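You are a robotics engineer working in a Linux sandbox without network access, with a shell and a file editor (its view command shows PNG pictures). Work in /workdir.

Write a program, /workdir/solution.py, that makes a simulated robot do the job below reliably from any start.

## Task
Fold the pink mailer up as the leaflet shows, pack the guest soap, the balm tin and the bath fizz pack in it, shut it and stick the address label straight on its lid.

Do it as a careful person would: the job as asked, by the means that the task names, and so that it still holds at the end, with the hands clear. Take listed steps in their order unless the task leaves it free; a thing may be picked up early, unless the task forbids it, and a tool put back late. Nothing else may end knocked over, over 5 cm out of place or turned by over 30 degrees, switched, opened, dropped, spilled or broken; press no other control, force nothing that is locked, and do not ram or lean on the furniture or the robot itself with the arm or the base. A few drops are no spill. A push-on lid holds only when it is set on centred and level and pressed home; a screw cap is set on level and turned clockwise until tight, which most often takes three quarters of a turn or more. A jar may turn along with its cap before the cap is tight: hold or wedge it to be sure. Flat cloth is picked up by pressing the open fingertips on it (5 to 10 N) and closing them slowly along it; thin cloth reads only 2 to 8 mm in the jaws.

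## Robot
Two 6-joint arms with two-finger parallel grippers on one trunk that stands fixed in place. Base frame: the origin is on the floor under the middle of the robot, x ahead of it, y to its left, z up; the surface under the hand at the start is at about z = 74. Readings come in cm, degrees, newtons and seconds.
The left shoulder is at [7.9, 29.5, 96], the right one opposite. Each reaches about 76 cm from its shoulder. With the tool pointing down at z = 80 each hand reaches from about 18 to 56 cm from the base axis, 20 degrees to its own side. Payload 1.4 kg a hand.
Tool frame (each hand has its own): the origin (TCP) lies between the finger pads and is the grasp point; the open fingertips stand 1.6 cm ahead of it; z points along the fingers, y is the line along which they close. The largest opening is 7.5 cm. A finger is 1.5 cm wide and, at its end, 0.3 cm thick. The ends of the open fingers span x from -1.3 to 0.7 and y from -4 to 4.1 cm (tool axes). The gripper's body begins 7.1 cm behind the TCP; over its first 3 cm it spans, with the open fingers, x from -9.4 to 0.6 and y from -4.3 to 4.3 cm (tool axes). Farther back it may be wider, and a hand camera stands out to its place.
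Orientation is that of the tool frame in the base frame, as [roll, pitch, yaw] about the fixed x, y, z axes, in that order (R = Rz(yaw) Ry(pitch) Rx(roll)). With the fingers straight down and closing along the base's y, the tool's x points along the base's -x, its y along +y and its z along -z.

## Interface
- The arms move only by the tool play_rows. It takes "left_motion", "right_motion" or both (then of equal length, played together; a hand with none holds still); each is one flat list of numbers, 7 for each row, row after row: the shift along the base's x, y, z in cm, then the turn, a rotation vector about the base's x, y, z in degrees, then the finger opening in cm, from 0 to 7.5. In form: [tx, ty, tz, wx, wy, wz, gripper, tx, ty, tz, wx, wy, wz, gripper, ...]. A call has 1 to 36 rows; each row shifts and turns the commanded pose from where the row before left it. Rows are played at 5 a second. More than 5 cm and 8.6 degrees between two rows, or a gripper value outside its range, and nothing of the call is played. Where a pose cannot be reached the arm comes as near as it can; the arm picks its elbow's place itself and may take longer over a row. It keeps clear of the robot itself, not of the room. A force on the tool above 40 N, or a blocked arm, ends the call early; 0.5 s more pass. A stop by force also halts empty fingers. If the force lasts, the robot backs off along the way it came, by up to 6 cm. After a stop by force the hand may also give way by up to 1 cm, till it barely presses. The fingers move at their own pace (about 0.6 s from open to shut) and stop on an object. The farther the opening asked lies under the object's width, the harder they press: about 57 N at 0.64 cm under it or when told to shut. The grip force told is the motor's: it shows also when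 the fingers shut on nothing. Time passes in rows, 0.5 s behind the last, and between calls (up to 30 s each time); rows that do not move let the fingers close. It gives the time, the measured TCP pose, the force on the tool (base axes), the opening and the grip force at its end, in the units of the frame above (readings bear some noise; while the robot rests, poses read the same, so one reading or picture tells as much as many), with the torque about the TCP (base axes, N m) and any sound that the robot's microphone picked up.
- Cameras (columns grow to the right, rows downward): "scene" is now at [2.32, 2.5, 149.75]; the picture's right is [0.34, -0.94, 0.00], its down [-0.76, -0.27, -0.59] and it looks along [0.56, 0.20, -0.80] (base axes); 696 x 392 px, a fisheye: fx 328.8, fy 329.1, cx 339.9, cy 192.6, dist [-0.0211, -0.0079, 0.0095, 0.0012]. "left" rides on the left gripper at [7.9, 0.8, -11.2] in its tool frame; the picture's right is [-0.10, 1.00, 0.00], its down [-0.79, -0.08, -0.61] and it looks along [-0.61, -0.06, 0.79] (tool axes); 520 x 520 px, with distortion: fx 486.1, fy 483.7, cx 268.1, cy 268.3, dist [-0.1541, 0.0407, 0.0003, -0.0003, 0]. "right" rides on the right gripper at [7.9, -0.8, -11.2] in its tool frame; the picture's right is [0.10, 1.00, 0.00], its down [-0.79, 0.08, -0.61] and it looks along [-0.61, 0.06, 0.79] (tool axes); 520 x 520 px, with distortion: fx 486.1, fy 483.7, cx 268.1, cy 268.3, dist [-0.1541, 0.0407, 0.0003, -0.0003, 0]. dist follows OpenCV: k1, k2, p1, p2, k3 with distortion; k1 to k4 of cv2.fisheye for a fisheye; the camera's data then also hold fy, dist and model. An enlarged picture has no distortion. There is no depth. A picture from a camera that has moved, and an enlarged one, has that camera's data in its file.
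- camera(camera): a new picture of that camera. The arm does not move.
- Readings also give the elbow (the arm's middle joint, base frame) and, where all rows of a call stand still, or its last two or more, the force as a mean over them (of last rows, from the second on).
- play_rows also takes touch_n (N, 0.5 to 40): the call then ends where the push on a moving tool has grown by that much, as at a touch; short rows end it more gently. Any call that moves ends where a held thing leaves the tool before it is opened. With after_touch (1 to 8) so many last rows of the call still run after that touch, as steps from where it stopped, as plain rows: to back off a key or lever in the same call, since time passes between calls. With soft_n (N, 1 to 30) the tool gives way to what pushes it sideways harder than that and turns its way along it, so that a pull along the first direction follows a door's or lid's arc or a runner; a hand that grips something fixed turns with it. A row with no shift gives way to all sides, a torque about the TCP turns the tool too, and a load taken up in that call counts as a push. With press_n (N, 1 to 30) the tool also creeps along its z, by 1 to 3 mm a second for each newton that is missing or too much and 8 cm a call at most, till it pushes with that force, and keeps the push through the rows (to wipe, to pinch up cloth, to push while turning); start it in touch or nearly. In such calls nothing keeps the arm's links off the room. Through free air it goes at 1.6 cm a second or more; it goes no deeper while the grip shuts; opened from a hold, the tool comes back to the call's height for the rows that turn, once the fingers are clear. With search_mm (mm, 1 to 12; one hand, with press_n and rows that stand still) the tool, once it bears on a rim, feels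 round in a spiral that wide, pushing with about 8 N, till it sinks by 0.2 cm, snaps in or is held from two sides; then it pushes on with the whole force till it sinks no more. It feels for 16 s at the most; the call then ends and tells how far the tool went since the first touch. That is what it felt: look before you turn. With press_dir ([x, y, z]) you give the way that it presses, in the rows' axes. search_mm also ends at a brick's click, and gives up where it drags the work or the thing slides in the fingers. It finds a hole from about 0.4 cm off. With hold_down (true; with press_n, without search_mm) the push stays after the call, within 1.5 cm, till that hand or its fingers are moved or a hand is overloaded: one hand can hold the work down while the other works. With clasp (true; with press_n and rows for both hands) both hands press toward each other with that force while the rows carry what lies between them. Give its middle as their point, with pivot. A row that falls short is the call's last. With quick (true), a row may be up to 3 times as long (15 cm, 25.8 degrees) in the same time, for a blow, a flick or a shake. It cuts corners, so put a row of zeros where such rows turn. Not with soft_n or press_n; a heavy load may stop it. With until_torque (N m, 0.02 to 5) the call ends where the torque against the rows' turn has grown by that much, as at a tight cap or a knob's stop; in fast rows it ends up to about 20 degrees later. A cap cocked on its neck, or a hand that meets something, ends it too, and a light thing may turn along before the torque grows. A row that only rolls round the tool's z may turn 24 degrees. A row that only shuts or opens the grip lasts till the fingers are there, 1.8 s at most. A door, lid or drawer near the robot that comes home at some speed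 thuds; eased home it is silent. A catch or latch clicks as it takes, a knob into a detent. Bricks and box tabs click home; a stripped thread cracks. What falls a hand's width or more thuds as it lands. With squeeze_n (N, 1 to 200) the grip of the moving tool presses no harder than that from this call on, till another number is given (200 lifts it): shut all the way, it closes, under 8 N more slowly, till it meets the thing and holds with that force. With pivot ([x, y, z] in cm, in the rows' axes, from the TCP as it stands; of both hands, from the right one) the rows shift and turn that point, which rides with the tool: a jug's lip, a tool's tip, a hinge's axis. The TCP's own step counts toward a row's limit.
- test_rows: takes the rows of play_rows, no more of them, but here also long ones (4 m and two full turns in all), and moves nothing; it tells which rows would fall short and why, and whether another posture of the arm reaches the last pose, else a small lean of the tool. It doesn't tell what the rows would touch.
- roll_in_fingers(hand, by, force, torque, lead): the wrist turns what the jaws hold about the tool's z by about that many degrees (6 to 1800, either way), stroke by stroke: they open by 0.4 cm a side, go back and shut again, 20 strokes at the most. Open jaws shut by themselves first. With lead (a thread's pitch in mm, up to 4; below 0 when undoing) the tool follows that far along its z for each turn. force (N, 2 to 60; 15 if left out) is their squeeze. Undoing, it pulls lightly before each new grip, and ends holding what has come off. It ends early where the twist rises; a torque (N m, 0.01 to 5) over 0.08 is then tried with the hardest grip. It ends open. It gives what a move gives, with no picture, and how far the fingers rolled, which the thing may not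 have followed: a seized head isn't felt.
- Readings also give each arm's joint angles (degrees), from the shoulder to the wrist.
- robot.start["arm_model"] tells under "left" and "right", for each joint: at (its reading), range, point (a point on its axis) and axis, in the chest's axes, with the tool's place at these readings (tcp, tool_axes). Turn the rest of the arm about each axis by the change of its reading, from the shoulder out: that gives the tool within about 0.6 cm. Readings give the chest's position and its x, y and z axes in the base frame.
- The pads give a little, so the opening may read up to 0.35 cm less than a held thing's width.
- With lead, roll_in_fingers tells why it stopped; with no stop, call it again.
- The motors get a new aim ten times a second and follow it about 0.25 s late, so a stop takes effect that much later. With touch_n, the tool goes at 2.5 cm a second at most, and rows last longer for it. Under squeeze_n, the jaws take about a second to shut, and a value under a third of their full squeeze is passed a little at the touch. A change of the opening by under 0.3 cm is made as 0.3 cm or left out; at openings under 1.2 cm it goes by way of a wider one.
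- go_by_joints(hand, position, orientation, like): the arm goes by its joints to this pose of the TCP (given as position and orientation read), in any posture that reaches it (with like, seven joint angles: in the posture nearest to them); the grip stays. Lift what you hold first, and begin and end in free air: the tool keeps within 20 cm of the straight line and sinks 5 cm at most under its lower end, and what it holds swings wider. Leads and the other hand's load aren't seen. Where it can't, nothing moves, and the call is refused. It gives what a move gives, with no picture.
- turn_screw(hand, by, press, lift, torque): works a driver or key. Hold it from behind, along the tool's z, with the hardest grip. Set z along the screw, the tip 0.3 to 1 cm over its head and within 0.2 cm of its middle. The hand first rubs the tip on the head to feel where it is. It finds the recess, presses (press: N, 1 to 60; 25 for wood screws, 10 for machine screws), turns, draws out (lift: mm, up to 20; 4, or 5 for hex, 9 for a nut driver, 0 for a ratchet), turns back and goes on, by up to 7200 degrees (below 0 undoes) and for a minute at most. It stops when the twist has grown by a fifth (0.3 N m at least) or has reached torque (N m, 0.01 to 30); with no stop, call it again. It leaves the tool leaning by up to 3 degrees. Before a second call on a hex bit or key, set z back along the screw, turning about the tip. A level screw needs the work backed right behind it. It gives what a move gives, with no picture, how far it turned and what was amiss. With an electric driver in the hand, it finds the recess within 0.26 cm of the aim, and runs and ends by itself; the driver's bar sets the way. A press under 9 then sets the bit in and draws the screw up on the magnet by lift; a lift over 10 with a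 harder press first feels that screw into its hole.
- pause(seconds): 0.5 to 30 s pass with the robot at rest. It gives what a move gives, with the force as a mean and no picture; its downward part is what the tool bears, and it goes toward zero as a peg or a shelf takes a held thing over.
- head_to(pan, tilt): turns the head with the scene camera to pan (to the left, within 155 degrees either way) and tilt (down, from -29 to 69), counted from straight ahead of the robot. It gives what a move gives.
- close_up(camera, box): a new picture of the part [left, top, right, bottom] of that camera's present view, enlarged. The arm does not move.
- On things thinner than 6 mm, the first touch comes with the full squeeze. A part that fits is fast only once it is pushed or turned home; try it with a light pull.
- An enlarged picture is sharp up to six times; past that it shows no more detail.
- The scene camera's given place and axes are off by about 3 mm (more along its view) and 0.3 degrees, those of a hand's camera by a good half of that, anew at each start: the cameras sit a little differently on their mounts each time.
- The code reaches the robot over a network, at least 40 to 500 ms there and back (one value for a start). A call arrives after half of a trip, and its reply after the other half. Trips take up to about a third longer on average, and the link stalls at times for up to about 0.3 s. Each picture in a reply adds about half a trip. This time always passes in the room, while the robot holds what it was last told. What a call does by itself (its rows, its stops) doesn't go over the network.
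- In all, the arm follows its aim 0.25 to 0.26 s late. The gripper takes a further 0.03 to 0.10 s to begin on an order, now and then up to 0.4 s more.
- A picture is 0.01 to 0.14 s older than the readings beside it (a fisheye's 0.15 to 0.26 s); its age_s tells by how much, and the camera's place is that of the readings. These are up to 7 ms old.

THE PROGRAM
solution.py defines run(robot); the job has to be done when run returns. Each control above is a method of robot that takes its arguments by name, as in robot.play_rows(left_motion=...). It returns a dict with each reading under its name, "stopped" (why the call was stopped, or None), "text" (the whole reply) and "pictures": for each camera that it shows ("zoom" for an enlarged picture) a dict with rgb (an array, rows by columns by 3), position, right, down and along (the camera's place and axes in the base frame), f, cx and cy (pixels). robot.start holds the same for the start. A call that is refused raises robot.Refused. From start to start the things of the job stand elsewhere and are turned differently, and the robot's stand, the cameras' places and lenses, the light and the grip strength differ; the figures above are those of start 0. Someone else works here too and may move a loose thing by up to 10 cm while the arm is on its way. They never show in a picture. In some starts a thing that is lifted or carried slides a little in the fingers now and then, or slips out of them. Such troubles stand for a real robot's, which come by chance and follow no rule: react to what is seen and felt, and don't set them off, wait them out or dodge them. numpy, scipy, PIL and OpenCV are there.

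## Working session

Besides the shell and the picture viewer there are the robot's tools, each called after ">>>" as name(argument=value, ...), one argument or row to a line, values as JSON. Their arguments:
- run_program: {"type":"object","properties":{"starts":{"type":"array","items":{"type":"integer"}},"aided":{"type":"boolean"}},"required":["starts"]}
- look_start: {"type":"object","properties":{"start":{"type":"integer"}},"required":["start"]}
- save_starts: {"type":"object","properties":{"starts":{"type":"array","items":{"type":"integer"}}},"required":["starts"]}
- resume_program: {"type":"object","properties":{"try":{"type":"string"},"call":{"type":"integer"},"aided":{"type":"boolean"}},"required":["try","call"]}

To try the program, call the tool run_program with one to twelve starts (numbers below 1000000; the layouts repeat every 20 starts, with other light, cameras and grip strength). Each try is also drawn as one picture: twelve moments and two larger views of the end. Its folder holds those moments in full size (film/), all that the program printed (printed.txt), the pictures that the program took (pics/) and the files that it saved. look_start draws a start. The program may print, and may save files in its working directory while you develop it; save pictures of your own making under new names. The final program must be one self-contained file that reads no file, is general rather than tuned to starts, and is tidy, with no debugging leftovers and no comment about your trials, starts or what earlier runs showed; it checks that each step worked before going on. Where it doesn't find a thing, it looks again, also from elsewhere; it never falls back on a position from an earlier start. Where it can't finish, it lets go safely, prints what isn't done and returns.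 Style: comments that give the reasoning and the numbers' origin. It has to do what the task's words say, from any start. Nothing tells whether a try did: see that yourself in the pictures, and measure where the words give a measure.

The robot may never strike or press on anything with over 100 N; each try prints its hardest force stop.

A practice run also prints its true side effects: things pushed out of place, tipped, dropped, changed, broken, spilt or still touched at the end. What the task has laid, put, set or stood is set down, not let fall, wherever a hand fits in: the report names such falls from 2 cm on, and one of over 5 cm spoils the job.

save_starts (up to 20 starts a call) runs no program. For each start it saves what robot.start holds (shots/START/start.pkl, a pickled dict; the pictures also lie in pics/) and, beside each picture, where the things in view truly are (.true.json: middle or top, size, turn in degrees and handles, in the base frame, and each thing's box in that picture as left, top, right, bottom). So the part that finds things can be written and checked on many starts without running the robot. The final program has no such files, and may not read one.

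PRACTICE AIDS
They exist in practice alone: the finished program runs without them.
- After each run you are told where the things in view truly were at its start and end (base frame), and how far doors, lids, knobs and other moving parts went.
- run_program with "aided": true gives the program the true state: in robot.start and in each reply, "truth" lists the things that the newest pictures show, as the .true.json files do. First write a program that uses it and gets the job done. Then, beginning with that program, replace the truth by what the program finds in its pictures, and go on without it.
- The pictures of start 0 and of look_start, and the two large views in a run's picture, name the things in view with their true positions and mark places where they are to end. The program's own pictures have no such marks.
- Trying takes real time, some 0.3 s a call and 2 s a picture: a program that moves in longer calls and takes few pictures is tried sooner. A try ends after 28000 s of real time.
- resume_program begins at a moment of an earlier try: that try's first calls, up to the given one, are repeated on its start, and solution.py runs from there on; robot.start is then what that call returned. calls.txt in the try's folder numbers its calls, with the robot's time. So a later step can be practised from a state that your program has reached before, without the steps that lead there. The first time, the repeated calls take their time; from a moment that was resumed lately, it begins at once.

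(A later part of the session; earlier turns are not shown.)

```bash
cd /workdir; cat dev/d_move.py dev/d_watch.py
```

```text
TIP = np.array([0, 0, 1.6])
OPEN = 7.5
STIFFNESS = np.radians([80, 80, 80, 10, 10, 10])


class Push:
    def __init__(self, force=(0, 0, 0), point=TIP):
        self.force, self.point = np.r_[force, np.subtract(point, TIP)], point


class Pace:
    def __init__(self, speed, swing=False):
        self.speed, self.swing = speed, swing


TRAVEL, CARRY, BRISK, STEADY, SLOW = Pace(22, swing=True), Pace(15, swing=True), Pace(12), Pace(6), Pace(3)


class Failed(Exception):
    pass


def tool(p, R, point=TIP):
    """The TCP pose that puts a point of the tool at p."""
    return pose(R, np.asarray(p, float) - R @ point)


def rows_needed(hand, a, b, speed):
    """At 5 rows a second, for fingertips that go at that speed (cm/s); no joint turns by more than 7 degrees a row."""
    way = np.linalg.norm(apply(fk(hand, b), TIP) - apply(fk(hand, a), TIP))
    return int(np.ceil(max(way / speed * 5, abs(b - a).max() / min(7, speed * 1.2)) - 1e-6))


def straight(hand, start, end, count):
    """Joint angles that take the fingertips along a straight line."""
    a, b = (fk(hand, q) @ pose(p=TIP) for q in (start, end))
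    line = np.linspace(start, end, count + 1)[1:]
    for k in range(count - 1):
        q, margin = ik(hand, blend(a, b, (k + 1) / count) @ pose(p=-TIP))
        if margin > 0 and abs(q - line[k]).max() < 45:
            line[k] = q
    return line


def slack(q, way):
    """How far the joints stand off their readings: shoulder and wrist sag with their level reach, and the unloaded joints have play."""
    upper, fore, hand = np.cos(np.radians([90 - q[1], q[1] + q[2] - 90 - FORE_BEND, q[1] + q[2] + q[3] - 90]))
    return np.array([0, 0.33 * upper + 0.2 * fore, 0, 1.4 * hand, 0, 0]) - way * (0.13, 0.1, 0, 0, 0.15, 0.13)


class Arm:
    spring, carried = np.zeros(6), ()

    def __init__(self, hand, reply):
        self.hand = hand
        self.sent = read_pose(hand, reply)
        self.q = ik(hand, self.sent)[0]
        self.grip = OPEN
        self.offset, self.stand, self.mount = np.zeros(6), np.eye(4), np.eye(4)
        self.way = np.zeros(6)
        self.friction = np.array([0.35, 1.5, 1.0, 1.0, 0.9, 0.65])
        self.bias = np.array([0, -0.3, 0.1, -0.2, 0, 0])
        self.push = Push().force
        self.note(reply)

    def note(self, reply):
        self.read = read_pose(self.hand, reply)
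        self.q_read = ik(self.hand, self.read)[0]
        self.width, self.joints = reply[self.hand + "_width"], list(reply[self.hand + "_joint angles"])

    def motors(self, q):
        """The readings at which the real arm puts its tool where the ideal one does at q."""
        q = ik(self.hand, inv(self.stand) @ fk(self.hand, q))[0]
        return q - self.offset - slack(q, self.way)

    @property
    def goal(self):
        return fk(self.hand, self.q)

    @property
    def now(self):
        return self.stand @ fk(self.hand, self.q_read + self.offset + slack(self.q_read, self.way))

    @property
    def parts(self):
        return arm_parts(self.hand, ik(self.hand, self.now)[0], self.width)

    @property
    def aimed_parts(self):
        """The arm as it is commanded: the robot checks that against itself, though a push keeps the real arm short of it."""
        return arm_parts(self.hand, self.q - self.offset + self.yielding(self.q, self.push), self.grip)

    def load(self):
        """The force that the fingertip exerts, from how far the joints lag behind their aim."""
        lag = ik(self.hand, self.sent)[0] - self.q_read - self.bias - self.friction * self.way
        J = jacobian(self.hand, self.q_read, TIP + self.push[3:])[:3].T
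        return np.linalg.lstsq(J / (STIFFNESS * self.friction)[:, None], lag / self.friction, rcond=None)[0]

    def yielding(self, q, push):
        """By how many degrees the joints give way under a push."""
        return jacobian(self.hand, q, TIP + push[3:])[:3].T @ push[:3] / STIFFNESS

    def command(self, q, push):
        spring = self.yielding(q, push)
        turn = spring - self.spring if np.allclose(q, self.q) else q - self.q
        self.way = 0.5 * self.way if push[2] < -6 and np.allclose(turn, 0) else np.clip(self.way + turn / 0.15, -1, 1)
        self.q, self.push, self.spring = q, push, spring
        aimed = np.clip(self.motors(q) + self.bias + self.friction * self.way + spring, LOW + 0.3, HIGH - 0.3)
        return fk(self.hand, aimed)


class Rig:
    def __init__(self, robot):
        self.robot = robot
        self.arm = {hand: Arm(hand, robot.start) for hand in HANDS}
        self.table = 74.0
        self.scene_mount = np.eye(4)
        self.clicks, self.rolled = 0, ()
        self.box = self.board = self.head = self.holder = self.label_attitude = None
        self.angles, self.things, self.places, self.wood = dict.fromkeys(PANELS, 0.0), {}, {}, {}

    def call(self, name, **arguments):
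        try:
            reply = getattr(self.robot, name)(**arguments)
        except self.robot.Refused as why:
            raise Failed(f"{name} was refused: {why}") from why
        self.clicks += sum(line.count("click") for line in reply["text"].splitlines() if line.startswith("heard"))
        if "left_position" in reply:
            for arm in self.arm.values():
                arm.note(reply)
        return reply

    def sampled(self, hand, path, speed, swing):
        """Joint angles, opening and push, one for each row, along a path. Its items are poses, openings, pushes
        and paces; those in one tuple are reached together."""
        arm = self.arm[hand]
        q, grip, push, out = arm.q, arm.grip, arm.push, []
        for item in path:
            end, width, force, n = q, grip, push, 0
            for goal in item if isinstance(item, tuple) else [item]:
                if isinstance(goal, Pace):
                    speed, swing = goal.speed, goal.swing
                elif isinstance(goal, Push):
                    force = goal.force
                    n = max(n, 1, np.linalg.norm((force - push)[:3]) / 6)
                elif np.isscalar(goal):
                    width, n = goal, max(n, 1)
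                else:
                    end, margin = ik(hand, goal)
                    if margin < -2.5:
                        raise Failed(f"the {hand} hand cannot reach {goal[:3, 3].round(1)}")
            if swing and end is not q:
                corners = self.route(hand, q, end, max(grip, width))
                line = np.concatenate([np.linspace(a, b, rows_needed(hand, a, b, speed) + 1)[1:] for a, b in zip(corners, corners[1:])])
            else:
                line = straight(hand, q, end, max(int(np.ceil(n)), rows_needed(hand, q, end, speed)))
            for k, step in enumerate(line):
                t = (k + 1) / len(line)
                out.append((step, grip + t * (width - grip), push + t * (force - push)))
            q, grip, push = end, width, force
        return out

    def obstacles(self, hand):
        other = self.arm[OTHER[hand]]
        card = list(panel_bodies(self.box, self.angles).values()) if self.box is not None else []
        return [TRUNK, block((0, 99), (-99, 99), (60, self.table)), *card, *self.things.values(), *arm_parts(other.hand, other.q, other.grip)]

    def route(self, hand, start, end, width):
        """Corners of a way through free air, in joint angles: the direct one, or ever wider detours till one is clear."""
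        fences, rng = Fences(self.obstacles(hand)), np.random.default_rng(0)

        def room(q):
            return fences.gaps(arm_parts(hand, q, width) + [apply(fk(hand, q), body) for body in self.arm[hand].carried])

        needed, best = np.minimum(2, np.minimum(room(start), room(end))) - 0.3, (-np.inf, None)
        for spread in np.r_[0, np.linspace(2, 14, 150)]:
            corners = [start, end]
            for t in sorted(rng.random(2)) if spread else ():
                via, margin = ik(hand, pose(p=spread * (rng.normal(size=3) * 0.6 + 0.5 * Z)) @ fk(hand, start + t * (end - start)))
                corners[-1:] = [via, end] if margin > 2 else [end]
            worst = np.inf
            for q in rng.permutation(np.concatenate([np.linspace(a, b, rows_needed(hand, a, b, 9) + 2) for a, b in zip(corners, corners[1:])])):
                worst = min(worst, (room(q) - needed).min())
                if worst < best[0]:
                    break
            else:
                best = worst, corners
                if worst >= 0:
                    break
        if best[0] < 0: print('   route', hand, round(spread, 1), round(best[0], 1))  #dev
        return best[1]

    def move(self, paths, speed=6.0, swing=False, rest=1, **options):
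        """Play paths ({hand: poses and openings}) together; speed is that of the fingertips in cm/s."""
        steps = {hand: self.sampled(hand, path, speed, swing) for hand, path in paths.items()}
        rows = []
        for k in range(max(map(len, steps.values())) + rest):
            rows.append({})
            for hand, step in steps.items():
                arm = self.arm[hand]
                q, arm.grip, push = step[min(k, len(step) - 1)]
                rows[-1][hand] = arm.command(q, push), arm.grip * (arm.grip >= 1.2)
            self.dev_check({hand: (0, T) for hand, (T, _) in rows[-1].items()})  #dev
        self.play(rows, **options)

    def short_steps(self, rows):
        """The rows, with others put between them where a step is over the limit of 5 cm or 8.6 degrees."""
        before, out = {hand: arm.sent for hand, arm in self.arm.items()}, []
        for row in rows:
            parts = 1 + int(max((np.linalg.norm(between(before[hand], T).reshape(2, 3), axis=1) / (4.9, 8.5)).max() for hand, (T, _) in row.items()))
            out += [{hand: (blend(before[hand], T, (n + 1) / parts), width) for hand, (T, width) in row.items()} for n in range(parts)]
            before = {hand: T for hand, (T, _) in row.items()}
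        return out

    def play(self, rows, **options):
        """Send rows ({hand: (commanded pose, opening)}). A call that ends early leaves the commanded poses unknown, so they are set anew."""
        while rows:
            rows = self.short_steps(rows)
            count = -(-len(rows) // -(-len(rows) // 36))
            motions = {hand + "_motion": [] for hand in rows[0]}
            for row in rows[:count]:
                for hand, (T, width) in row.items():
                    motions[hand + "_motion"] += [*between(self.arm[hand].sent, T).tolist(), float(width)]
                    self.arm[hand].sent = T
            reply = self.call("play_rows", **motions, **options)
            short = re.search(r"\(row (\d+): ([^;]*); short by ([\d.]+) cm", reply["text"])
            gave = re.search(r"stopped in row (\d+).*the held thing left", reply["text"])
            if short and not reply["stopped"] and "meet" not in short[2] and float(short[3]) < 0.3:
                count = int(short[1])
                for hand, (T, _) in rows[count - 1].items():
                    self.command_anew(hand, T)
            elif reply["stopped"] or "out of reach" in reply["text"]:
                wanted = {hand: (arm.sent, arm.grip) for hand, arm in self.arm.items()}
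                for hand, arm in self.arm.items():
                    self.command_anew(hand, arm.read)
                if not gave or any(len(arm.carried) for arm in self.arm.values()):
                    for arm in self.arm.values():
                        arm.q, arm.way, arm.push = ik(arm.hand, arm.now)[0], np.zeros(6), Push().force
                    raise Failed("a move ended early: " + str(reply["stopped"] or short and short[2]))
                # A flap that gives way between the jaws is taken for a dropped thing: carry on from that row.
                count = min(count, int(gave[1]))
                self.play([wanted | rows[count - 1]])
            rows = rows[count:]

    def command_anew(self, hand, T):
        arm = self.arm[hand]
        arm.sent = T
        try:
            self.call("go_by_joints", hand=hand, position=T[:3, 3].tolist(), like=arm.joints,
                      orientation=Rot.from_matrix(T[:3, :3]).as_euler("xyz", degrees=True).tolist())
        except Failed:
            arm.sent = arm.read

    def go(self, hand, *path, **how):
        self.move({hand: path}, **how)

    def zoom(self, middle, radius):
        """An enlarged scene picture of a ball of that radius."""
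        spokes = np.array([self.scene.T[:3, k] * s for k in (0, 1) for s in (1, -1)])
        px = self.scene.project(np.asarray(middle) + radius * spokes)
        size = np.array(self.scene.rgb.shape[1::-1])
        box = np.r_[np.clip(px.min(0), 0, size - 20), np.clip(px.max(0), 20, size)]
        view = View(self.call("close_up", camera="scene", box=[int(b) for b in box])["pictures"]["zoom"])
        view.T = view.T @ self.scene_mount
        return view

    def overview(self, pan=0, tilt=58):
        if self.head != (pan, tilt):
            self.head = pan, tilt
            self.call("head_to", pan=pan, tilt=tilt)
            self.call("pause", seconds=0.5)
        self.scene = View(self.call("camera", camera="scene")["pictures"]["scene"])
        self.scene.T = self.scene.T @ self.scene_mount
        return self.scene

    def hand_view(self, hand):
        arm = self.arm[hand]
        view = View(self.call("camera", camera=hand)["pictures"][hand])
        view.on_tool = inv(arm.read) @ view.T
        view.T = arm.now @ view.on_tool @ arm.mount
        return view

    def park(self, *hands):
        places = {hand: pose(aim(SIDE[hand] * 40, 0), (25, SIDE[hand] * 46, 98)) for hand in hands}
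        paths = {hand: [T] for hand, T in places.items() if not np.allclose(T, self.arm[hand].goal)}
        if paths:
            self.move(paths, speed=20, swing=True)

    def calibrate(self):
        self.park(*HANDS)
        self.scene_mount = np.eye(4)
        for pan, tilt in ((0, 58), (15, 50), (-15, 50), (0, 66)):
            blank = search_blank(self.overview(pan, tilt), self.table)
            if blank is not None:
                break
        else:
            raise Failed("the mailer was not found")
        view = self.zoom(apply(blank, (6, 0, 0)), 24)
        above = Sighting(view, inv(view.T) @ blank, (25, 12, 6, 4, 3))
        self.wood, sights = {"scene": above.wood}, []
        for hand, arm in self.arm.items():
            s, lags = SIDE[hand], []
            middle = apply(blank, (3, 0, 0))
            bearing = np.degrees(np.arctan2(middle[1] - 30 * s, middle[0] - 6))
            for turn, tilt, roll, distance in ((0, 20, 85, 32), (-50, 35, 100, 26), (-30, 12, 20, 31), (0, 5, -10, 26), (40, 30, -110, 31), (-40, 30, -50, 27)):
                R = aim(bearing + s * turn, tilt, s * roll)
                T = tool(middle, R, np.array([7.9, 0, -11.2]) + distance * np.array([-0.61, 0, 0.79]))
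                T[2, 3] = max(T[2, 3], self.table + 11)
                T[0, 3] = max(T[0, 3], 33)
                while ik(hand, T)[1] < 6 and ik(hand, T)[0][2] < 70:
                    T[:3, 3] -= rot(Z, bearing) @ X
                if ik(hand, T)[1] < 3:
                    continue
                self.go(hand, T, speed=20, swing=True, rest=3)
                view = self.hand_view(hand)
                sight = Sighting(view, inv(view.T) @ blank, (60, 40, 25, 15, 8, 5, 4))
                lags.append((arm.way, ik(hand, arm.sent)[0] - arm.q_read))
                print(hand, sight.good, len(sight.points), arm.q.round())  #dev
                if sight.good:
                    sights.append((arm, arm.q_read, arm.way, view.on_tool, sight))
                    blank = self.adjust(blank, above, sights)
                    self.wood[hand] = sight.wood
            way, lag = np.array(lags).transpose(1, 2, 0)
            for j in range(6):
                A = np.r_[np.c_[np.ones(way.shape[1]), way[j]], np.eye(2)]
                arm.bias[j], arm.friction[j] = np.linalg.lstsq(A, np.r_[lag[j], arm.bias[j], arm.friction[j]], rcond=None)[0]
            self.park(hand)
        self.box = blank
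        self.overview()
        return self.look() < 1.5 and all(sum(sight[0] is arm for sight in sights) >= 3 for arm in self.arm.values())

    def adjust(self, blank, above, sights):
        def weights(sight):
            return np.linalg.cholesky(np.linalg.inv(np.linalg.inv(sight.information) + np.diag(np.repeat((0.04, 0.08), 3) ** 2))).T

        def offset(A, B):
            D = inv(A) @ B
            return np.r_[D[:3, 3], rotvec(D[:3, :3])]

        def adopt(x):
            for arm, y in zip(self.arm.values(), x[10:].reshape(2, -1)):
                shoulder = pose(p=(6, 30 * SIDE[arm.hand], 96))
                arm.offset, arm.mount, arm.stand = y[:6], nudge(y[6:12]), shoulder @ nudge(np.r_[y[12:], 0]) @ inv(shoulder)
            self.table, self.scene_mount = 74 + x[2], nudge(x[4:10])
            return level(blank[0, 3] + x[0], blank[1, 3] + x[1], self.table, yaw_of(blank) + x[3])

        def misfit(x):
            place = adopt(x)
            cameras = [above.view.T @ self.scene_mount]
            cameras += [arm.stand @ fk(arm.hand, q + arm.offset + slack(q, way)) @ on_tool @ arm.mount for arm, q, way, on_tool, _ in sights]
            errors = np.concatenate([W @ offset(sight.blank, inv(camera) @ place) for camera, (sight, W) in zip(cameras, weighted)])
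            return np.r_[x / spread, errors / (1 + (errors / 3) ** 2) ** 0.25]

        per_arm = [0.6, 0.35, 0.2, 1.7, 1.6, 2.2] + [0.17, 0.17, 0.25] + [0.13] * 3 + [0.43] * 3 + [0.7] * 2
        spread = np.array([3, 3, 0.1, 5] + [0.25, 0.25, 0.4] + [0.25] * 3 + 2 * per_arm)
        weighted = [(sight, weights(sight)) for sight in [above] + [sight[-1] for sight in sights]]
        fit = least_squares(misfit, 0 * spread, x_scale=spread, ftol=1e-4)
        self.dev_fit = fit.x, fit.fun[44:].std()  #dev
        return adopt(fit.x)


class Watch(Rig):
    """Keeps track of the mailer (box, angles), of the things to handle (places) and of all that is in the way (things)."""

    def hiding(self):
        return [part for arm in self.arm.values() for part in arm.parts]

    def look(self, *loose):
        """Find the mailer anew, with the angles of the loose panels. Gives how far it is from where it was expected."""
        expected = self.box
        for radius in (21, 21, 40, 21):
            likeness = Likeness(self.zoom(apply(self.box, (4, 0, 3)), radius), self.wood["scene"], self.hiding())
            before, (self.box, angles) = self.box, likeness.fit(self.box, self.angles, loose)
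            if radius < 30 and apart(before, self.box) < 6 and likeness.share(self.box, angles) > 0.6:
                self.angles = angles
                return apart(expected, self.box)
        raise Failed("the mailer is not to be seen")

    def approach(self, hand, *path):
        """Bring a hand near the mailer. Unless the other one holds it, someone may have moved it meanwhile."""
        self.go(hand, TRAVEL, *path, rest=0)
        if self.arm[OTHER[hand]].goal[2, 3] > self.table + 20 and self.look() > 1.5:
            raise Failed("the mailer has been moved")

    def support(self, name, place):
        """The height of what a thing lies on at that place."""
        if name == LABEL:
            return self.table + 7.5
        if self.board is None or within(self.board, place, 11.5, 6):
            return self.table + 0.8
        return self.table + CARD * within(self.box, place, 5.6, 8.8)

    def note(self, name, place):
        self.places[name] = place
        self.things["feeder" if name == LABEL else name] = apply(place, FEEDER if name == LABEL else BODIES[name])
        return place

    def find(self, name):
        """Look for a thing where it was last, then all over the table, then with the head turned."""
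        def guesses():
            if name in self.places:
                yield self.places[name]
            high = 0.7 * BODIES[name][:, 2].max()
            for pan, tilt in ((0, 58), (25, 52), (-25, 52), (0, 67), (0, 58)):
                for guess in candidates(self.overview(pan, tilt), self.wood["scene"], name, self.table + (7.5 if name == LABEL else 0.8) + high):
                    yield guess

        for guess in guesses():
            view = self.zoom(guess[:3, 3], 9)
            guess = level(*guess[:2, 3], self.support(name, guess), yaw_of(guess))
            place, share = match_thing(view, self.wood["scene"], name, guess, (0, 60, 120), hiding=self.hiding())
            if share > (0.65 if name == LABEL else 0.35):
                return self.note(name, place)
        raise Failed(f"the {name} is not to be seen")

    def seen_at(self, camera, name, expected):
        """Where a camera sees a thing near its expected place, if it does. What the hand's own camera sees is free of the arm's errors."""
        if camera == "scene":
            place, share = match_thing(self.zoom(expected[:3, 3], 9), self.wood[camera], name, expected, hiding=self.hiding())
        else:
            view = self.hand_view(camera)
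            nearer = [apply(self.places[gift], BODIES[gift]) for gift in GIFTS
                      if gift != name and 3 < (inv(view.T) @ self.places[gift])[2, 3] < (inv(view.T) @ expected)[2, 3] - 1]
            place, share = match_thing(view, self.wood[camera], name, expected, near=True, hiding=self.arm[camera].parts[:4] + nearer)
        if share > 0.35 and np.linalg.norm((place - expected)[:3, 3] / (3, 3, 1.2)) < 1:
            return pose(expected[:3, :3], place[:3, 3]) if name == TIN else place

    def confirm(self, camera, name, expected):
        place = self.seen_at(camera, name, expected)
        if place is None:
            raise Failed(f"the {name} is not where it should be")
        return place

    def survey(self):
        """Find the gifts, the label, and strip by strip the near edge of whatever stands at the back of the table."""
        x, y = np.meshgrid(np.arange(40, 85, 0.5), np.arange(-42, 58, 0.5), indexing="ij")
        soap, fizz, tin, _ = (self.find(name)[:3, 3] for name in BODIES)
        self.board = level(*np.median([soap, fizz, tin], axis=0)[:2], self.table, np.degrees(np.arctan2(*(soap - fizz)[1::-1])))
        self.things["board"] = apply(self.board, BOARD)
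        view = self.zoom((55, 0, self.table), 58)
        known = cv2.dilate(shadow(view, self.things.values()), np.ones((17, 17)))
        clutter = (colours(view.rgb, self.wood["scene"])["clutter"] > known).astype(np.uint8)
        clutter = cv2.morphologyEx(view.from_above(x, y, self.table, clutter), cv2.MORPH_OPEN, np.ones((3, 3)))
        for k in range(0, x.shape[1], 8):
            if (rows := np.flatnonzero(clutter[:, k:k + 8].any(1))).size:
                self.things[f"clutter {k}"] = np.array([(x[rows[0], 0] + back, y[0, k] + left, self.table + up)
                                                        for back, up in ((0, 0), (0, 2), (3, 7), (16, 27), (20, 0)) for left in (0, 4)])
```

```bash
cd /workdir; sed -n 1,300p dev/e_job.py
```

```text
PAD = np.array([-0.5, 0, 0.3])
CREASE = 1.35
BERTHS = {"guest soap": (2.6, -2.2, 0.9, 44), "bath fizz pack": (0.5, 3.6, 0.7, 34), TIN: (-1.7, -2.2, 0, 28)}
LABEL_SPOT = pose(p=(0, -1.9, 5.4))


def cosd(deg):
    return np.cos(np.radians(deg))


def sind(deg):
    return np.sin(np.radians(deg))


def jaws(camera, lean=0, roll=0):
    """Tool axes: from fingers straight down with the camera toward that heading, the hand leans to the camera's side
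    (the pads keep their planes) and rolls to the left of it (one fingertip rises over the other)."""
    return rot(Z, camera) @ rot(X, -roll) @ rot(Y, lean) @ np.diag([1., -1, -1])


def fingertip(R, toward, width):
    """The lowest corner of the fingertip that lies toward a direction, on its pad."""
    return np.array([-np.clip(4 * R[2, 0], -0.6, 0.6), np.sign(R[:, 1] @ toward) * width / 2, 1.6])


def side_panels(hand):
    return hand + " outer", hand + " top", hand + " inner"


def raised(T, by):
    return pose(p=by * Z) @ T


class Steps(Watch):
    def expect(self, condition, complaint):
        if not condition:
            raise Failed(complaint)

    def at(self, p, R, point=TIP):
        return self.box @ tool(p, R, point)

    def land(self, hand, T, width, push):
        """Set the fingertips down at T. The last 6 mm are made by the push alone, so that it comes out right wherever they touch."""
        rise = jacobian(hand, ik(hand, T)[0], TIP + push.force[3:])[2]
        hover = Push(0.006 / (rise @ np.radians(rise / STIFFNESS)) * Z, TIP + push.force[3:])
        self.approach(hand, (raised(T, 7), width))
        self.go(hand, BRISK, (raised(T, 0.7), hover), SLOW, T, width, Push(), push)

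    def hold(self, hand, u, v, R, force, against=0):
        point, self.holder = fingertip(R, X, 0), hand
        self.land(hand, self.at((u, v, CARD), R, point), 0, Push(self.box[:3, :3] @ (-against, 0, -force), point))

    def grasp(self, hand, what, thinnest, thickest, rest=3, **how):
        self.go(hand, 0, rest=rest, **how)
        self.expect(thinnest <= self.arm[hand].width <= thickest, f"the {what} is not in the fingers")

    def let_go(self, hand, *path):
        """Take the push off where the hand really is, so that it does not flick the card, and leave."""
        now = self.arm[hand].now
        self.go(hand, (raised(now, 0.3), Push()), BRISK, raised(now, 2), *path)

    def follow(self, hand, path, stride=1.5, limit=5.0):
        """Push along a path of (pose, opening, push). The wrist yields by about 1 cm for each newton, so the hand goes
        by strides from where it has really got to, and adds force while it lags. Gives the index that it has reached."""
        arm = self.arm[hand]
        spots = np.array([apply(T, push.point) for T, _, push in path])
        run = np.r_[0, np.cumsum(np.linalg.norm(np.diff(spots, axis=0), axis=1))]
        reached, aimed, extra, last = 0, 0, 0.0, len(path) - 1
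        for _ in range(5 + int(1.6 * run[-1] / stride)):
            T, width, push = path[aimed]
            along = unit(push.force[:3])
            self.go(hand, (T, width, Push(push.force[:3] + extra * along, push.point)), speed=8, rest=0)
            tip = apply(arm.now, push.point)
            reached = np.linalg.norm(spots - tip, axis=1).argmin()
            lag = (spots[aimed] - tip) @ along
            if aimed == last and (lag < 0.4 or extra > 2):
                return last
            extra = np.clip((extra if lag > 0.2 else min(extra, extra / 2)) + lag, -0.8 * np.linalg.norm(push.force[:3]), limit)
            aimed = max(aimed, min(last, np.searchsorted(run, run[reached] + stride)))
        return reached

    def drag(self, goal, spots, heading):
        """Both hands press on the flat blank and slide it toward goal. It clings to the table as much as to the fingertips,
        so it follows only 60% of their way; after 8 cm they would leave their panels."""
        starts = apply(self.box, [(*spot, CARD) for spot in spots])
        whole = np.linalg.norm(apply(goal @ inv(self.box), starts) - starts, axis=1).max()
        goal, paths = blend(self.box, goal, 1 / np.ceil(whole / 8)), {}
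        for hand, start, end in zip(HANDS, starts, apply(goal @ inv(self.box), starts)):
            R, way = jaws(SIDE[hand] * heading, np.interp(start[0], (25, 55), (15, 40))), (end - start) / 0.6
            point = fingertip(R, X, 0)
            self.land(hand, tool(start - 0.2 * way, R, point), 2, Push(-7 * Z, point))
            paths[hand] = [Pace(max(2, np.linalg.norm(way) / 2)), Push(3.3 * unit(way) - 7 * Z, point), tool(start + 0.8 * way, R, point)]
        self.move(paths, rest=2)
        self.box = goal
        self.move({hand: [(raised(arm.now, 0.3), Push()), BRISK, raised(arm.now, 7)] for hand, arm in self.arm.items()}, rest=0)
        self.park(*HANDS)
        self.look()

    def pull_free(self, edge, hand, heading, roll):
        """Something lies on the blank's far end, up to edge. One hand keeps it back while the other draws the blank from under it."""
        other, R = OTHER[hand], jaws(-120 * SIDE[hand], 35)
        point, stop = fingertip(R, X, 0), tool(edge + 2 * Z, aim(heading, 52, roll))
        back = pose(p=self.box[:3, :3] @ (-4, 0, 3)) @ stop
        self.approach(hand, (back, 0))
        self.go(hand, STEADY, stop)
        self.land(other, self.at((1, 0, CARD), R, point), 2, Push(-12 * Z, point))
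        self.go(other, Pace(5), Push(self.box[:3, :3] @ (-5.5, 0, -12), point), self.at((-12, 0, CARD), R, point), rest=2)
        self.box = self.box @ pose(p=-7 * X)
        self.let_go(other, raised(self.arm[other].now, 7))
        self.go(hand, STEADY, back, rest=0)
        self.park(*HANDS)
        self.look()

    def flick(self, hand, spot, out, R, turns):
        """Crease a flat flap: a fingertip on the table is drawn against the cut edge and takes it up by friction.
        turns gives the angles to reach; its last panel bears the spot."""
        point, panel = fingertip(R, out, 4.2), list(turns)[-1]

        def step(share):
            F = panel_poses({name: share * angle for name, angle in turns.items()})[panel]
            return self.at(apply(F, (*spot, -CARD / 2) - 0.2 * out), R, point), Push((self.box @ F)[:3, :3] @ (share * Z - 5 * out), point)

        T, push = step(0)
        wide = fingertip(R, out, 6.6)
        self.land(hand, self.at((*spot, 0) + out, R, wide), 6.6, Push(-4.5 * Z, wide))
        self.go(hand, (T, 4.2, Push(push.force[:3] - 4.5 * Z, point)), 4.2, rest=0)
        self.go(hand, Pace(4), push, *map(step, np.linspace(0.12, 1, 8)), rest=2)
        self.go(hand, STEADY, (raised(step(0.85)[0], 1.5), Push()), rest=0)

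    def sweep(self, hand, hinge, out, span, attitude, start, end):
        """Fold a raised flap right over: the outer finger's pad raises it by its edge, then the fingertip presses it down.
        For each angle of the flap, attitude gives the tool's axes, the opening and how far the fingertip reaches past the edge."""
        def spoke(angle):
            return out * cosd(angle) + Z * sind(angle)

        def step(angle):
            R, width, overlap = attitude(angle)
            point, length, slope = fingertip(R, out, width), 5.35, 90 - np.degrees(np.arcsin(abs(R[2, 1])))
            square = max(angle, min(80, slope + 10))
            tip = length * spoke(angle) - overlap * spoke(max(angle, slope)) + CARD * angle / 180 * Z
            lever = np.interp(angle, (slope - 10, slope + 10), (length, 3.75)) * cosd(square - angle)
            return self.at(hinge + tip, R, point), width, Push(self.box[:3, :3] @ spoke(square + 90) * CREASE * span / lever, point)

        self.follow(hand, [step(angle) for angle in np.arange(start, end + 1, 2.0)])

    def fold_back_ear(self, hand):
        s, other, ear = SIDE[hand], OTHER[hand], hand + " back ear"
        R = jaws(180, 4, -8 * s)
        point = fingertip(R, s * Y, 2.6)
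        self.hold(other, 2.8, -7 * s, jaws(-90 * s, 36), 20)
        if self.angles[ear] < 20:
            self.flick(hand, (8, s * 13.8), s * Y, R, {ear: 70})
        self.go(hand, TRAVEL, (self.at((8, s * 14.7, 7.3), R, point), 2.6), STEADY, self.at((8, s * 14.7, 0.8), R, point), rest=0)
        self.sweep(hand, (8.0, s * 8.48, 0), s * Y, 4.85, lambda angle: (R, 2.6, np.interp(angle, (20, 45, 90), (1.3, 2.2, 1.6))), 22, 170)
        self.let_go(hand, raised(self.arm[hand].goal, 8))
        self.angles[ear] = 92
        self.let_go(other, self.at((1.5, -9 * s, 9), jaws(-100 * s, 25)))
        self.park(*HANDS)
        self.look(ear)

    def stroke(self, hand, place, stay=False):
        """The hand takes its upright back ear and turns the back wall up with it, as far as the hand can lean."""
        start, wall, ear, arm = self.box, self.angles["back"], hand + " back ear", self.arm[hand]

        def ear_pose(box, angle):
            return box @ panel_poses({"back": angle, ear: 90})[ear]

        def grasp(lean):
            return self.at(apply(ear_pose(np.eye(4), wall), (min(8.7, 7.4 + wall / 25), 12.4 * SIDE[hand], 0)), jaws(180, lean), PAD)

        def carried(angle, height, share=1):
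            short = pose(p=21 * min(0, cosd(36) - cosd(angle)) * X) @ place
            return raised(ear_pose(blend(start, short, min(1, share)), angle) @ grip, height)

        lean = max(-12, wall - 48) if stay else -12
        while ik(hand, grasp(lean))[1] < 5 and lean < 15:
            lean += 2
        self.approach(hand, (raised(grasp(lean + 12), 4.5), 3.5))
        self.go(hand, STEADY, raised(grasp(lean + 8), 2), grasp(lean), rest=2)
        self.grasp(hand, ear, 0.1, 0.6)
        grip = inv(ear_pose(start, wall)) @ arm.now
        top = min(wall + 50 - lean, 86)
        self.go(hand, STEADY, *(carried(angle, 1.0, (angle - wall) / 40) for angle in np.linspace(wall + 5, top, 6)))
        if stay:
            self.box, self.angles["back"], self.holder = place, 87, hand
            self.go(hand, STEADY, raised(ear_pose(place, 90) @ grip, 0.5), (ear_pose(place, 93) @ grip, Push(-12 * Z, PAD)), (ear_pose(place, 87) @ grip, Push(-8 * Z, PAD)))
        else:
            self.angles["back"] = rest = 0.54 * top - 9
            self.go(hand, STEADY, *(carried(angle, 0.5) for angle in np.linspace(top, rest, 4)))
            self.box = arm.goal @ inv(ear_pose(pose(p=0.5 * Z), rest) @ grip)
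            self.go(hand, 3.5, raised(arm.goal, 3))
        self.look("back")

    def lower_back(self, hand):
        """Ease the back wall to its rest before its ear is let go: if it springs back, the lid's swing tips the mailer over."""
        held = inv(self.box) @ self.arm[hand].now
        way = (self.box @ pose(p=-turn / 15 * X) @ about((5.65, 0, 0), Y, turn) @ held for turn in range(9, 46, 9))
        self.go(hand, (self.box @ held, Push()), STEADY, *(T for T in way if ik(hand, T)[1] > 2))
        self.box = self.box @ pose(p=-3 * X)
        self.angles["back"] = 42

    def fold_front(self, hand):
        s, other = SIDE[hand], OTHER[hand]
        leaning, hinge = jaws(-120 * s, 40, 15 * s), np.array([-5.65, 3.7 * s, 0])

        def attitude(angle):
            lean, roll, width, overlap = (np.interp(angle, (20, 50, 95, 135), marks) for marks in
                                          ((14, 14, 24, 34), (29, 29, 22, 22), (5, 5, 3.5, 2), (1.3, 2.2, 2.2, 1.6)))
            return jaws(87 * s, lean, roll * s), width, overlap

        def on_lid(change):
            lid = panel_poses({"back": self.angles["back"] + change})["lid"]
            return self.at(apply(lid, (14.5, -2 * s, CARD / 2)), leaning, fingertip(leaning, X, 0))

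        def under(u, z):
            R, width, _ = attitude(0)
            return self.at((u, hinge[1], z), R, fingertip(R, -X, width)), width

        way = self.at((-11, 15 * s, 9), jaws(90 * s, 25, 8 * s)), under(-11.5, 6), STEADY, under(-11.5, 3)
        if self.angles["front"] < 18:
            self.approach(other, (raised(on_lid(20), 5), 0))
            self.go(other, BRISK, on_lid(10), SLOW, on_lid(-13))
            self.go(hand, TRAVEL, *way, under(-9.4, 0.8))
            self.go(other, SLOW, on_lid(5), rest=0)
            self.hold(other, 2.2, -0.3 * s, leaning, 24, 2.5)
        else:
            self.hold(other, 2.2, -0.3 * s, leaning, 24, 2.5)
            self.go(hand, TRAVEL, *way, under(-11.5, 1.2))
        self.sweep(hand, hinge, -X, 17.2, attitude, max(22, self.angles["front"] - 15), 140)
        arm = self.arm[hand]
        for rest in (2, 2, 4, 18):
            self.go(hand, (arm.now, Push(self.box[:3, :3] @ (9, 0, -17), TIP + arm.push[3:])), rest=rest)
        self.let_go(hand, raised(self.arm[hand].goal, 7))
        self.angles.update({"front": 85, "left front ear": -14, "right front ear": -14})
        self.park(hand)
        self.let_go(other, raised(self.arm[other].now, 9))
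        self.park(other)
        self.look("front", "left front ear", "right front ear", "back")

    def fold_front_ear(self, hand):
        s, other = SIDE[hand], OTHER[hand]
        hinge, first, last = np.array([-5.65, s * 8.48, 1.8]), pose(jaws(110 * s, 32, -8 * s)), pose(jaws(100 * s, 45, -6 * s))

        def step(angle):
            spoke, across = np.array([sind(angle), s * cosd(angle), 0]), np.array([cosd(angle), -s * sind(angle), 0])
            R, radius = blend(first, last, np.clip(angle / 160, 0, 1))[:3, :3], np.interp(angle, (40, 110), (4.1, 3.4))
            force = np.interp(angle, (-25, 10), (0.1, 1)) * CREASE * 4.85 / radius
            return self.at(hinge + radius * spoke - 0.7 * across, R), 0, Push(self.box[:3, :3] @ across * force)

        self.hold(other, -3.6, -4.3 * s, jaws(-100 * s, 30, -2 * s), 22)
        ahead = self.at((-11.3, 12.4 * s, 1.8), first[:3, :3])
        self.go(hand, TRAVEL, (raised(ahead, 6), 0), STEADY, ahead, rest=0)
        self.follow(hand, [step(angle) for angle in np.arange(-25, 177, 3.0)], stride=2.5, limit=2)
        self.angles.update({hand + " front ear": 92, "front": 76})
        self.go(hand, (step(165)[0], Push()), *(step(angle)[0] for angle in (140, 110, 70)), BRISK, raised(step(70)[0], 7))
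        self.let_go(other, raised(self.arm[other].now, 9))
        self.park(*HANDS)
        self.look("front", hand + " front ear")

    def stand_front(self, hand):
        s, other = SIDE[hand], OTHER[hand]
        R = jaws(100 * s, 38)
        self.hold(other, -1, -3.5 * s, jaws(-100 * s, 32), 22)
        self.go(hand, TRAVEL, (self.at((-9.5, 6 * s, 9), R), 0), BRISK, self.at((-9.5, 4 * s, 4), R), STEADY,
                (self.at((-6, 4 * s, 4), R), Push(5 * self.box[:3, 0])), rest=4)
        self.go(hand, (self.at((-8.5, 4 * s, 4.3), R), Push()), BRISK, self.at((-8.5, 8 * s, 10), R), rest=0)
        self.angles["front"] = 87
        self.let_go(other, raised(self.arm[other].now, 9))
        self.park(*HANDS)
        self.look("front")

    def hold_wall(self, hand, u=0, z=2.8, lean=38):
        T = self.at((float(u), SIDE[hand] * 8.48, float(z)), jaws(180, float(lean)), PAD)
        self.approach(hand, (raised(T, 6), 3.4))
        self.go(hand, BRISK, T)
        self.grasp(hand, "side wall", 0.5, 1.3)
        self.holder = hand
        self.go(hand, Push(-12 * Z, PAD))
        self.look()

    def leave(self, hand, width=4, rise=6):
        arm = self.arm[hand]
        self.go(hand, (arm.now, Push()), width, width, BRISK, raised(arm.now, rise), squeeze_n=200)

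    def astride(self, hand, out, z, roll, width, inward=0, up=0):
        """The hand astride its side wall: the inner fingertip's place, the outward roll, the opening and the push."""
        s = SIDE[hand]
        R = jaws(180, 35, -s * roll)
        point = fingertip(R, -s * Y, width)
        return self.at((-0.3, s * out, z), R, point), width, Push(self.box[:3, :3] @ (0, -s * inward, up), point)

    def roll_over(self, hand):
        s, other, step = SIDE[hand], OTHER[hand], partial(self.astride, hand)
        holder = self.arm[other]
        held, before, flat = holder.goal, holder.now, self.angles[hand + " outer"] < 25
        self.angles.update(zip(side_panels(hand), (49, 51, 61)))
        if flat:
            self.go(hand, TRAVEL, step(21.5, 8, 15, 0), BRISK, step(22, 2.5, 25, 0))
```

```bash
cd /workdir; sed -n 301,600p dev/e_job.py
```

```text
            self.go(other, self.box @ about((0, -9 * s, 0), X, 8 * s) @ inv(self.box) @ held)
            self.go(hand, step(20.5, 1.7, 28, 0), step(18.3, 1.7, 28, 0))
            self.move({other: [held], hand: [step(18, 1.7, 28, 0, 1.5, 0.5)]})
            self.box = pose(p=(holder.now - before)[:3, 3] * (1, 1, 0)) @ self.box
            marks = [(17.6, 1.9, 28, 0, 1, 1.2), (15.5, 4.2, 28, 0, 1.3, 1.1), (12.5, 6.8, 25, 2, 1.4, 0.4), (9.6, 7.8, 22, 4, 2.5, -0.3), (7.2, 8, 20, 5, 3, -1.5),
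                     (5.4, 7.2, 18, 5.2, 2.2, -2.6), (4.7, 5.7, 15, 5, 1.2, -3.2)]
        else:
            self.go(hand, TRAVEL, step(13, 12, 25, 5), BRISK, step(12, 5.8, 35, 5))
            marks = [(11, 5.8, 35, 5, 1, 0), (7.3, 6.4, 35, 5.2, 2, -0.3), (5, 6.1, 29, 5.2, 2.3, -1.3), (4.7, 5.4, 20, 5, 1.2, -3.2)]
        marks = np.array(marks + [(4.7, 4, 12, 4.5, 0.3, -3.5), (5.4, 2.6, 7, 3.7, -0.3, -3.5), (6.2, 1.8, 1, 2.9, -0.8, -3.3)])
        self.follow(hand, [step(*(a + t * (b - a))) for a, b in zip(marks, marks[1:]) for t in np.linspace(0.125, 1, 8)], stride=2.5, limit=2)
        self.expect(apply(self.arm[hand].now, TIP)[2] < self.table + 3.5, "the inner wall has not gone down")

    def seat_tabs(self, hand):
        """The slots have only 1 mm of play, so the pads drag the tabs down while the jaws sweep them over it. Then a fingertip presses them home."""
        s, arm, step, clicks = SIDE[hand], self.arm[hand], partial(self.astride, hand), self.clicks
        self.go(hand, step(7, 1.8, 0, 2), SLOW, step(8.5, 1.9, 0, 0), rest=6, squeeze_n=12)
        self.go(hand, SLOW, step(8.5, 1.6, 0, 0, 0, -9), step(8.5, 1, 0, 0, 0, -18), rest=2)
        self.grasp(hand, "side wall", 0.5, 1.3, squeeze_n=200, rest=6)
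        middle, R = apply(inv(self.box) @ arm.now, TIP)[1], jaws(180, 16)
        self.leave(hand, 2.5, 6)
        self.angles.update(zip(side_panels(hand), (90, 80, 100)))
        point = fingertip(R, X, 0)
        ridge = self.at((-3.9, middle - 0.3 * s, 5.6), R, point)
        if self.clicks < clicks + 2:
            self.go(hand, BRISK, (raised(ridge, 1.8), 0), 0, 0, SLOW, raised(ridge, 0.7), rest=2)
            aside = self.box[:3, 1] * ((arm.goal - arm.now)[:3, 3] @ self.box[:3, 1])
            for force in (8, 16, 24, 31):
                if self.clicks < clicks + 2:
                    self.go(hand, SLOW, (arm.now if force > 8 else pose(p=0.7 * aside) @ ridge, Push(-force * Z, point)), rest=2)
            self.let_go(hand)
        self.park(hand)
        self.expect(self.clicks > clicks, "the tabs did not click")

    def roll_side(self, hand):
        self.expect(self.rolled or self.angles["front"] > 79, "the front wall leans out")
        if self.angles[hand + " outer"] < 72:
            self.roll_over(hand)
        else:
            self.go(hand, TRAVEL, self.astride(hand, 6.5, 8, 0, 4), STEADY, self.astride(hand, 6.5, 1.8, 0, 4), rest=0)
        self.seat_tabs(hand)
        self.rolled += (hand,)
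        self.look()

    def shift(self, hand, place):
        """The hand that holds a wall sets the box elsewhere."""
        arm = self.arm[hand]
        if apart(self.box, place) > 1.5:
            T = place @ inv(self.box) @ arm.goal
            self.go(hand, (raised(arm.goal, 0.5), Push()), BRISK, raised(T, 0.5), STEADY, T, Push(-12 * Z, PAD))
            self.box = place
            self.look()

    def gift_grip(self, name, place, turn=0, roll=0, lean=0):
        _, _, ahead, usual = BERTHS[name]
        R = jaws(180, usual + lean, roll)
        return place @ pose(rot(Z, turn)) @ tool((-ahead, 0, 0.55 + 3 * sind(abs(roll))), R, fingertip(R, X, 0))

    def take_gift(self, name, attitude):
        arm, width = self.arm["left"], GIFTS[name][1]
        T = self.gift_grip(name, self.places[name], *attitude)
        self.go("left", TRAVEL, (raised(T, 7), OPEN), BRISK, raised(T, 3.5), rest=2)
        gift = self.confirm("left", name, self.places[name])
        T = self.gift_grip(name, gift, *attitude)
        self.things.pop(name)
        self.go("left", STEADY, raised(T, 2.7), rest=2)
        drift = T[:3, 1] * ((arm.now - arm.goal)[:3, 3] @ T[:3, 1])
        self.go("left", SLOW, pose(p=-0.7 * drift) @ T, rest=2)
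        self.expect(arm.now[2, 3] < T[2, 3] + 1.1, f"a finger came down on the {name}")
        self.grasp("left", name, width - 0.6, width + 0.4, squeeze_n=12)
        self.taken, self.in_hand = T, inv(arm.now) @ gift
        self.in_hand[1, 3] = (inv(T) @ gift)[1, 3]
        arm.carried = [apply(self.in_hand, BODIES[name])]
        self.go("left", STEADY, raised(T, 2), BRISK, raised(T, 4), rest=0)

    def lay_gift(self, name):
        arm, width = self.arm["left"], GIFTS[name][1] + 0.5

        def berth():
            return self.box @ pose(p=(*BERTHS[name][:2], CARD))

        for _ in range(3):
            self.go("left", CARRY, raised(self.gift_grip(name, berth()), 7))
            if self.look() < 1:
                break
        self.expect(arm.width > 1, f"the {name} has slipped out of the fingers")
        foot = apply(inv(arm.now), self.confirm("left", name, arm.now @ self.in_hand)[:3, 3])
        T = tool(berth()[:3, 3], self.gift_grip(name, berth())[:3, :3], foot)
        snug = pose(p=1.5 * self.box[:3, 0]) @ T
        self.go("left", STEADY, raised(T, 6), raised(T, 0.8), SLOW, raised(snug, 0.6), (snug, Push(-Z)), rest=2)
        self.expect(arm.now[2, 3] < T[2, 3] + 1, f"the {name} has landed on something")
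        arm.carried, self.places[name] = (), berth()
        self.go("left", (arm.now, Push()), width, width, STEADY, raised(arm.now, 3), BRISK, raised(arm.now, 8), squeeze_n=200)

    def on_flap(self, spot, out, upright, force):
        """Gives the function that sets a finger on a flap of the upright lid, whose hinge is at spot."""
        axis = np.cross(out, -X)

        def step(finger, angle, turn, width, share, radius, bend=0, veer=0):
            point = fingertip(upright, finger, width)
            tip = apply(panel_poses(self.angles)["lid"], spot) - bend * X + radius * rot(axis, angle) @ out
            return self.at(tip, rot(axis, turn) @ upright, point), width, Push(share * self.box[:3, :3] @ rot(axis, veer) @ force, point)

        return step

    def twist(self, hand, step, start, share):
        """A push on a flap would bend the lid instead, so its crease is begun by a twist; then the outer finger pushes it past square."""
        turn = min(78, start + 10)
        self.approach(hand, step(X, start - 12, min(78, start + 24), 4, 0, 7.5))
        self.go(hand, STEADY, step(X, start - 35, turn, 4, 0, 3.4), step(X, start, turn, 0, 0, 2.8), 0, 0,
                *(step(X, angle, angle, 0, share, 2.8) for angle in np.linspace(min(78, start + 15), 78, 4)), step(X, 80, 78, 3, 0.8, 3), 3, rest=0)
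        self.follow(hand, [step(X, angle, 78, 3, 1, 3) for angle in range(90, 111, 4)], limit=2.5)
        self.go(hand, 3, rest=10)

    def fold_wing(self, hand):
        s, wing = SIDE[hand], hand + " wing"
        step = self.on_flap((17.2, s * 7.7, 0), s * Y, jaws(s * 90, 58), (0.5, -3.1 * s, 0))

        def poke(angle):
            turn, width, share, radius, bend = (np.interp(angle, (60, 80, 100, 120, 160), marks) for marks in (
                (6, 0, 0, 0, 0), (5.5, 5.4, 4.8, 3.6, 2), (0.35, 0.75, 0.8, 1, 1), (3.4, 3.4, 3.1, 2.9, 2.9), (0, 0.4, 0.4, -0.2, 0)))
            return step(-X, angle, turn, width, share, radius, bend, min(0, angle - 99))

        if self.angles[wing] < 45:
            self.twist(hand, step, self.angles[wing], 0)
            self.go(hand, step(X, 70, 70, 3, 0, 3), step(X, 50, 60, 3, 0, 7), BRISK, step(-X, 40, 20, 6, 0, 7))
            self.angles[wing] = 60
            self.look(wing)
        else:
            self.go(hand, TRAVEL, step(-X, 40, 20, 6, 0, 7), rest=0)
        self.go(hand, step(-X, 48, 12, 6, 0, 3.4))
        self.follow(hand, [poke(angle) for angle in range(65, 143, 3)], stride=1.5, limit=2)
        self.angles[wing] = 143
        self.go(hand, SLOW, step(-X, 147, 0, 2.83, 0, 4.9), rest=20)
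        self.go(hand, step(-X, 125, 0, OPEN, 0, 7.3), OPEN, BRISK, step(-X, 55, 0, OPEN, 0, 7.3))
        self.angles[wing] = 86
        self.look(wing)

    def on_ridge(self, lid, lean, width, force=0, depth=2, behind=0):
        """The left hand astride the lid's end, its far finger on the lid and its near one on the tuck."""
        upright = jaws(90, 48)
        point = fingertip(upright, X, width)
        spot = apply(panel_poses({"back": 90, "lid": lid})["lid"], (21.96 - depth, 1.5, -CARD / 2 - behind))
        return self.at(spot, rot(-Y, lean) @ upright, point), width, Push(-force * Z, point)

    def fold_tuck(self):
        step, right = self.on_flap((21.96, -3.8, 0), Z, jaws(-90, 48), (1.3, 0, -4)), self.arm["right"]
        self.twist("right", step, self.angles["tuck"], 1.2)
        self.angles["tuck"] = 115
        self.look("lid", "tuck")
        self.expect(self.angles["lid"] < 25 and apply(right.now, TIP + right.push[3:])[2] < self.table + 16.2, "the tuck has not bent")
        lid = self.angles["lid"]
        self.go("left", TRAVEL, self.on_ridge(lid, 0, 4.6, 0, -4, 1.2), STEADY, self.on_ridge(lid, 0, 4.6, 0, 1, 1.2),
                SLOW, self.on_ridge(lid, 0, 3.8, 1, 2, 0.4), self.on_ridge(2, 0, 2.9, 1.5))
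        back = pose(p=self.box[:3, :3] @ (-4, -2, 0.8)) @ right.now
        self.go("right", (right.now, Push()), STEADY, back, BRISK, pose(p=-6 * self.box[:3, 1]) @ raised(back, 3), rest=0)
        self.park("right")
        self.angles["tuck"] = 127
        self.look("lid", "tuck")

    def close(self):
        step = self.on_ridge
        self.go("left", SLOW, step(2, 0, 2.9, 1.5), STEADY, *(step(lid, lid, 2.9, 1.8 + lid / 70) for lid in range(10, 61, 10)),
                SLOW, step(66, 61, 3.1, 2.6), step(71, 58, 3.4, 2.6))
        self.angles.update(back=90, lid=90, tuck=89)
        self.go("left", SLOW, step(73, 42, 4.2, 2.6), step(75, 22, 4.6, 3), rest=0)
        self.press_home()

    def press_lid(self):
        self.approach("left", self.on_ridge(45, 22, 4.6))
        self.go("left", STEADY, self.on_ridge(70, 22, 4.6), rest=0)
        self.press_home()

    def press_home(self):
        self.go("left", SLOW, self.on_ridge(90, 15, 4.6, 4), self.on_ridge(90, 15, 4.6, 12), rest=5)
        self.let_go("left", raised(self.arm["left"].now, 12))
        self.check_lid()

    def check_lid(self):
        """From above, a lid that is ajar looks much like a shut one, so the left camera looks from the side. A loose tuck creeps out within 3 s."""
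        self.park("left")
        self.look("lid")
        self.go("left", TRAVEL, (self.at((0, 14, 9), jaws(90, 42)), OPEN), rest=3)
        likeness = Likeness(self.hand_view("left"), self.wood["left"], self.arm["left"].parts[:4])
        self.angles["lid"] = max(range(90, 0, -3), key=lambda lid: likeness.score(self.box, self.angles | {"lid": lid}))
        print('   lid', self.angles["lid"])  #dev
        self.park("left")

    def label_grip(self, label, side, turn, pitch):
        return label @ tool((-3, 0, 0), rot(Y, pitch) @ rot(Z, turn) @ np.c_[side * Y, side * Z, X])

    def take_label(self, attitude):
        def held(u, z):
            return self.label_grip(label @ pose(p=(u, 0, z)), *attitude)

        def under(u, z, width):
            R = self.label_grip(np.eye(4), *attitude)[:3, :3]
            return label @ tool((u, 0, z), R, fingertip(R, -X, width)), width

        label, pitch = self.places[LABEL], attitude[-1]
        if pitch < 60:
            self.go("right", TRAVEL, (held(-1 - 4.5 * cosd(pitch), 4.5 * sind(pitch)), 3.4), rest=2)
            self.go("right", STEADY, held(-2, 0.2), SLOW, held(0, 0.2), rest=2)
            self.go("right", (held(0, 0.3), 1.2), 0, 0, 0, SLOW, held(0, 2), rest=0)
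        else:
            self.go("right", TRAVEL, under(-4.5, 6, 7), STEADY, under(-5, 0.5, 7), SLOW, under(-4.9, -1, 7), rest=2)
            self.go("right", SLOW, under(-3.8, -1, 7), under(-3.3, 0.5, 6), under(-2.5, 0.6, 2), under(-2.3, 0.4, 1.2), 0, 0, 0, rest=0)
        self.go("right", SLOW, held(0.7, 4), held(0.7, 7), BRISK, held(0, 11))

    def stick_label(self, attitude):
        arm, R = self.arm["right"], jaws(100, 45)
        point, pitch, skew = fingertip(R, X, 0), attitude[-1], np.eye(4)

        def held(rise, z=0):
            return self.label_grip(spot @ pose(p=(7.5 - 7.5 * cosd(rise), 0, 7.5 * sind(rise) + z)) @ inv(skew), *attitude)

        def press(u):
            self.land("left", spot @ tool((u, 0, 0), R, point), 2, Push(-7 * Z, point))

        self.look()
        for _ in range(3):
            unhidden, spot = self.box, self.box @ LABEL_SPOT
            self.go("right", CARRY, held(pitch, 6), STEADY, held(5, 4), rest=3)
            if self.look() < 2:
                self.box = unhidden
                break
        expected = arm.now @ inv(self.label_grip(np.eye(4), *attitude[:2], 0))
        droop = about((-1.5, 0, 0), Y, 7)
        if (seen := self.seen_at("scene", LABEL, expected @ droop)) is not None:
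            skew = inv(expected @ droop) @ seen
        elif self.seen_at("scene", LABEL, self.places[LABEL]) is not None:
            self.label_attitude = None
            raise Failed("the label has stayed on its feeder")
        self.go("right", STEADY, held(pitch, 3), SLOW, held(pitch, 1.5), *map(held, np.linspace(pitch, 5, 4)))
        self.label_attitude = None
        press(2.5)
        self.go("right", SLOW, (held(5, 0.3), 1.4), 1.4, pose(p=-3.7 * spot[:3, 0]) @ held(5, 0.3), rest=0)
        self.go("right", BRISK, raised(arm.goal, 3), rest=0)
        self.park("right")
        self.let_go("left")
        press(-2.2)
        self.let_go("left", raised(self.arm["left"].now, 8))
        self.park("left")
```

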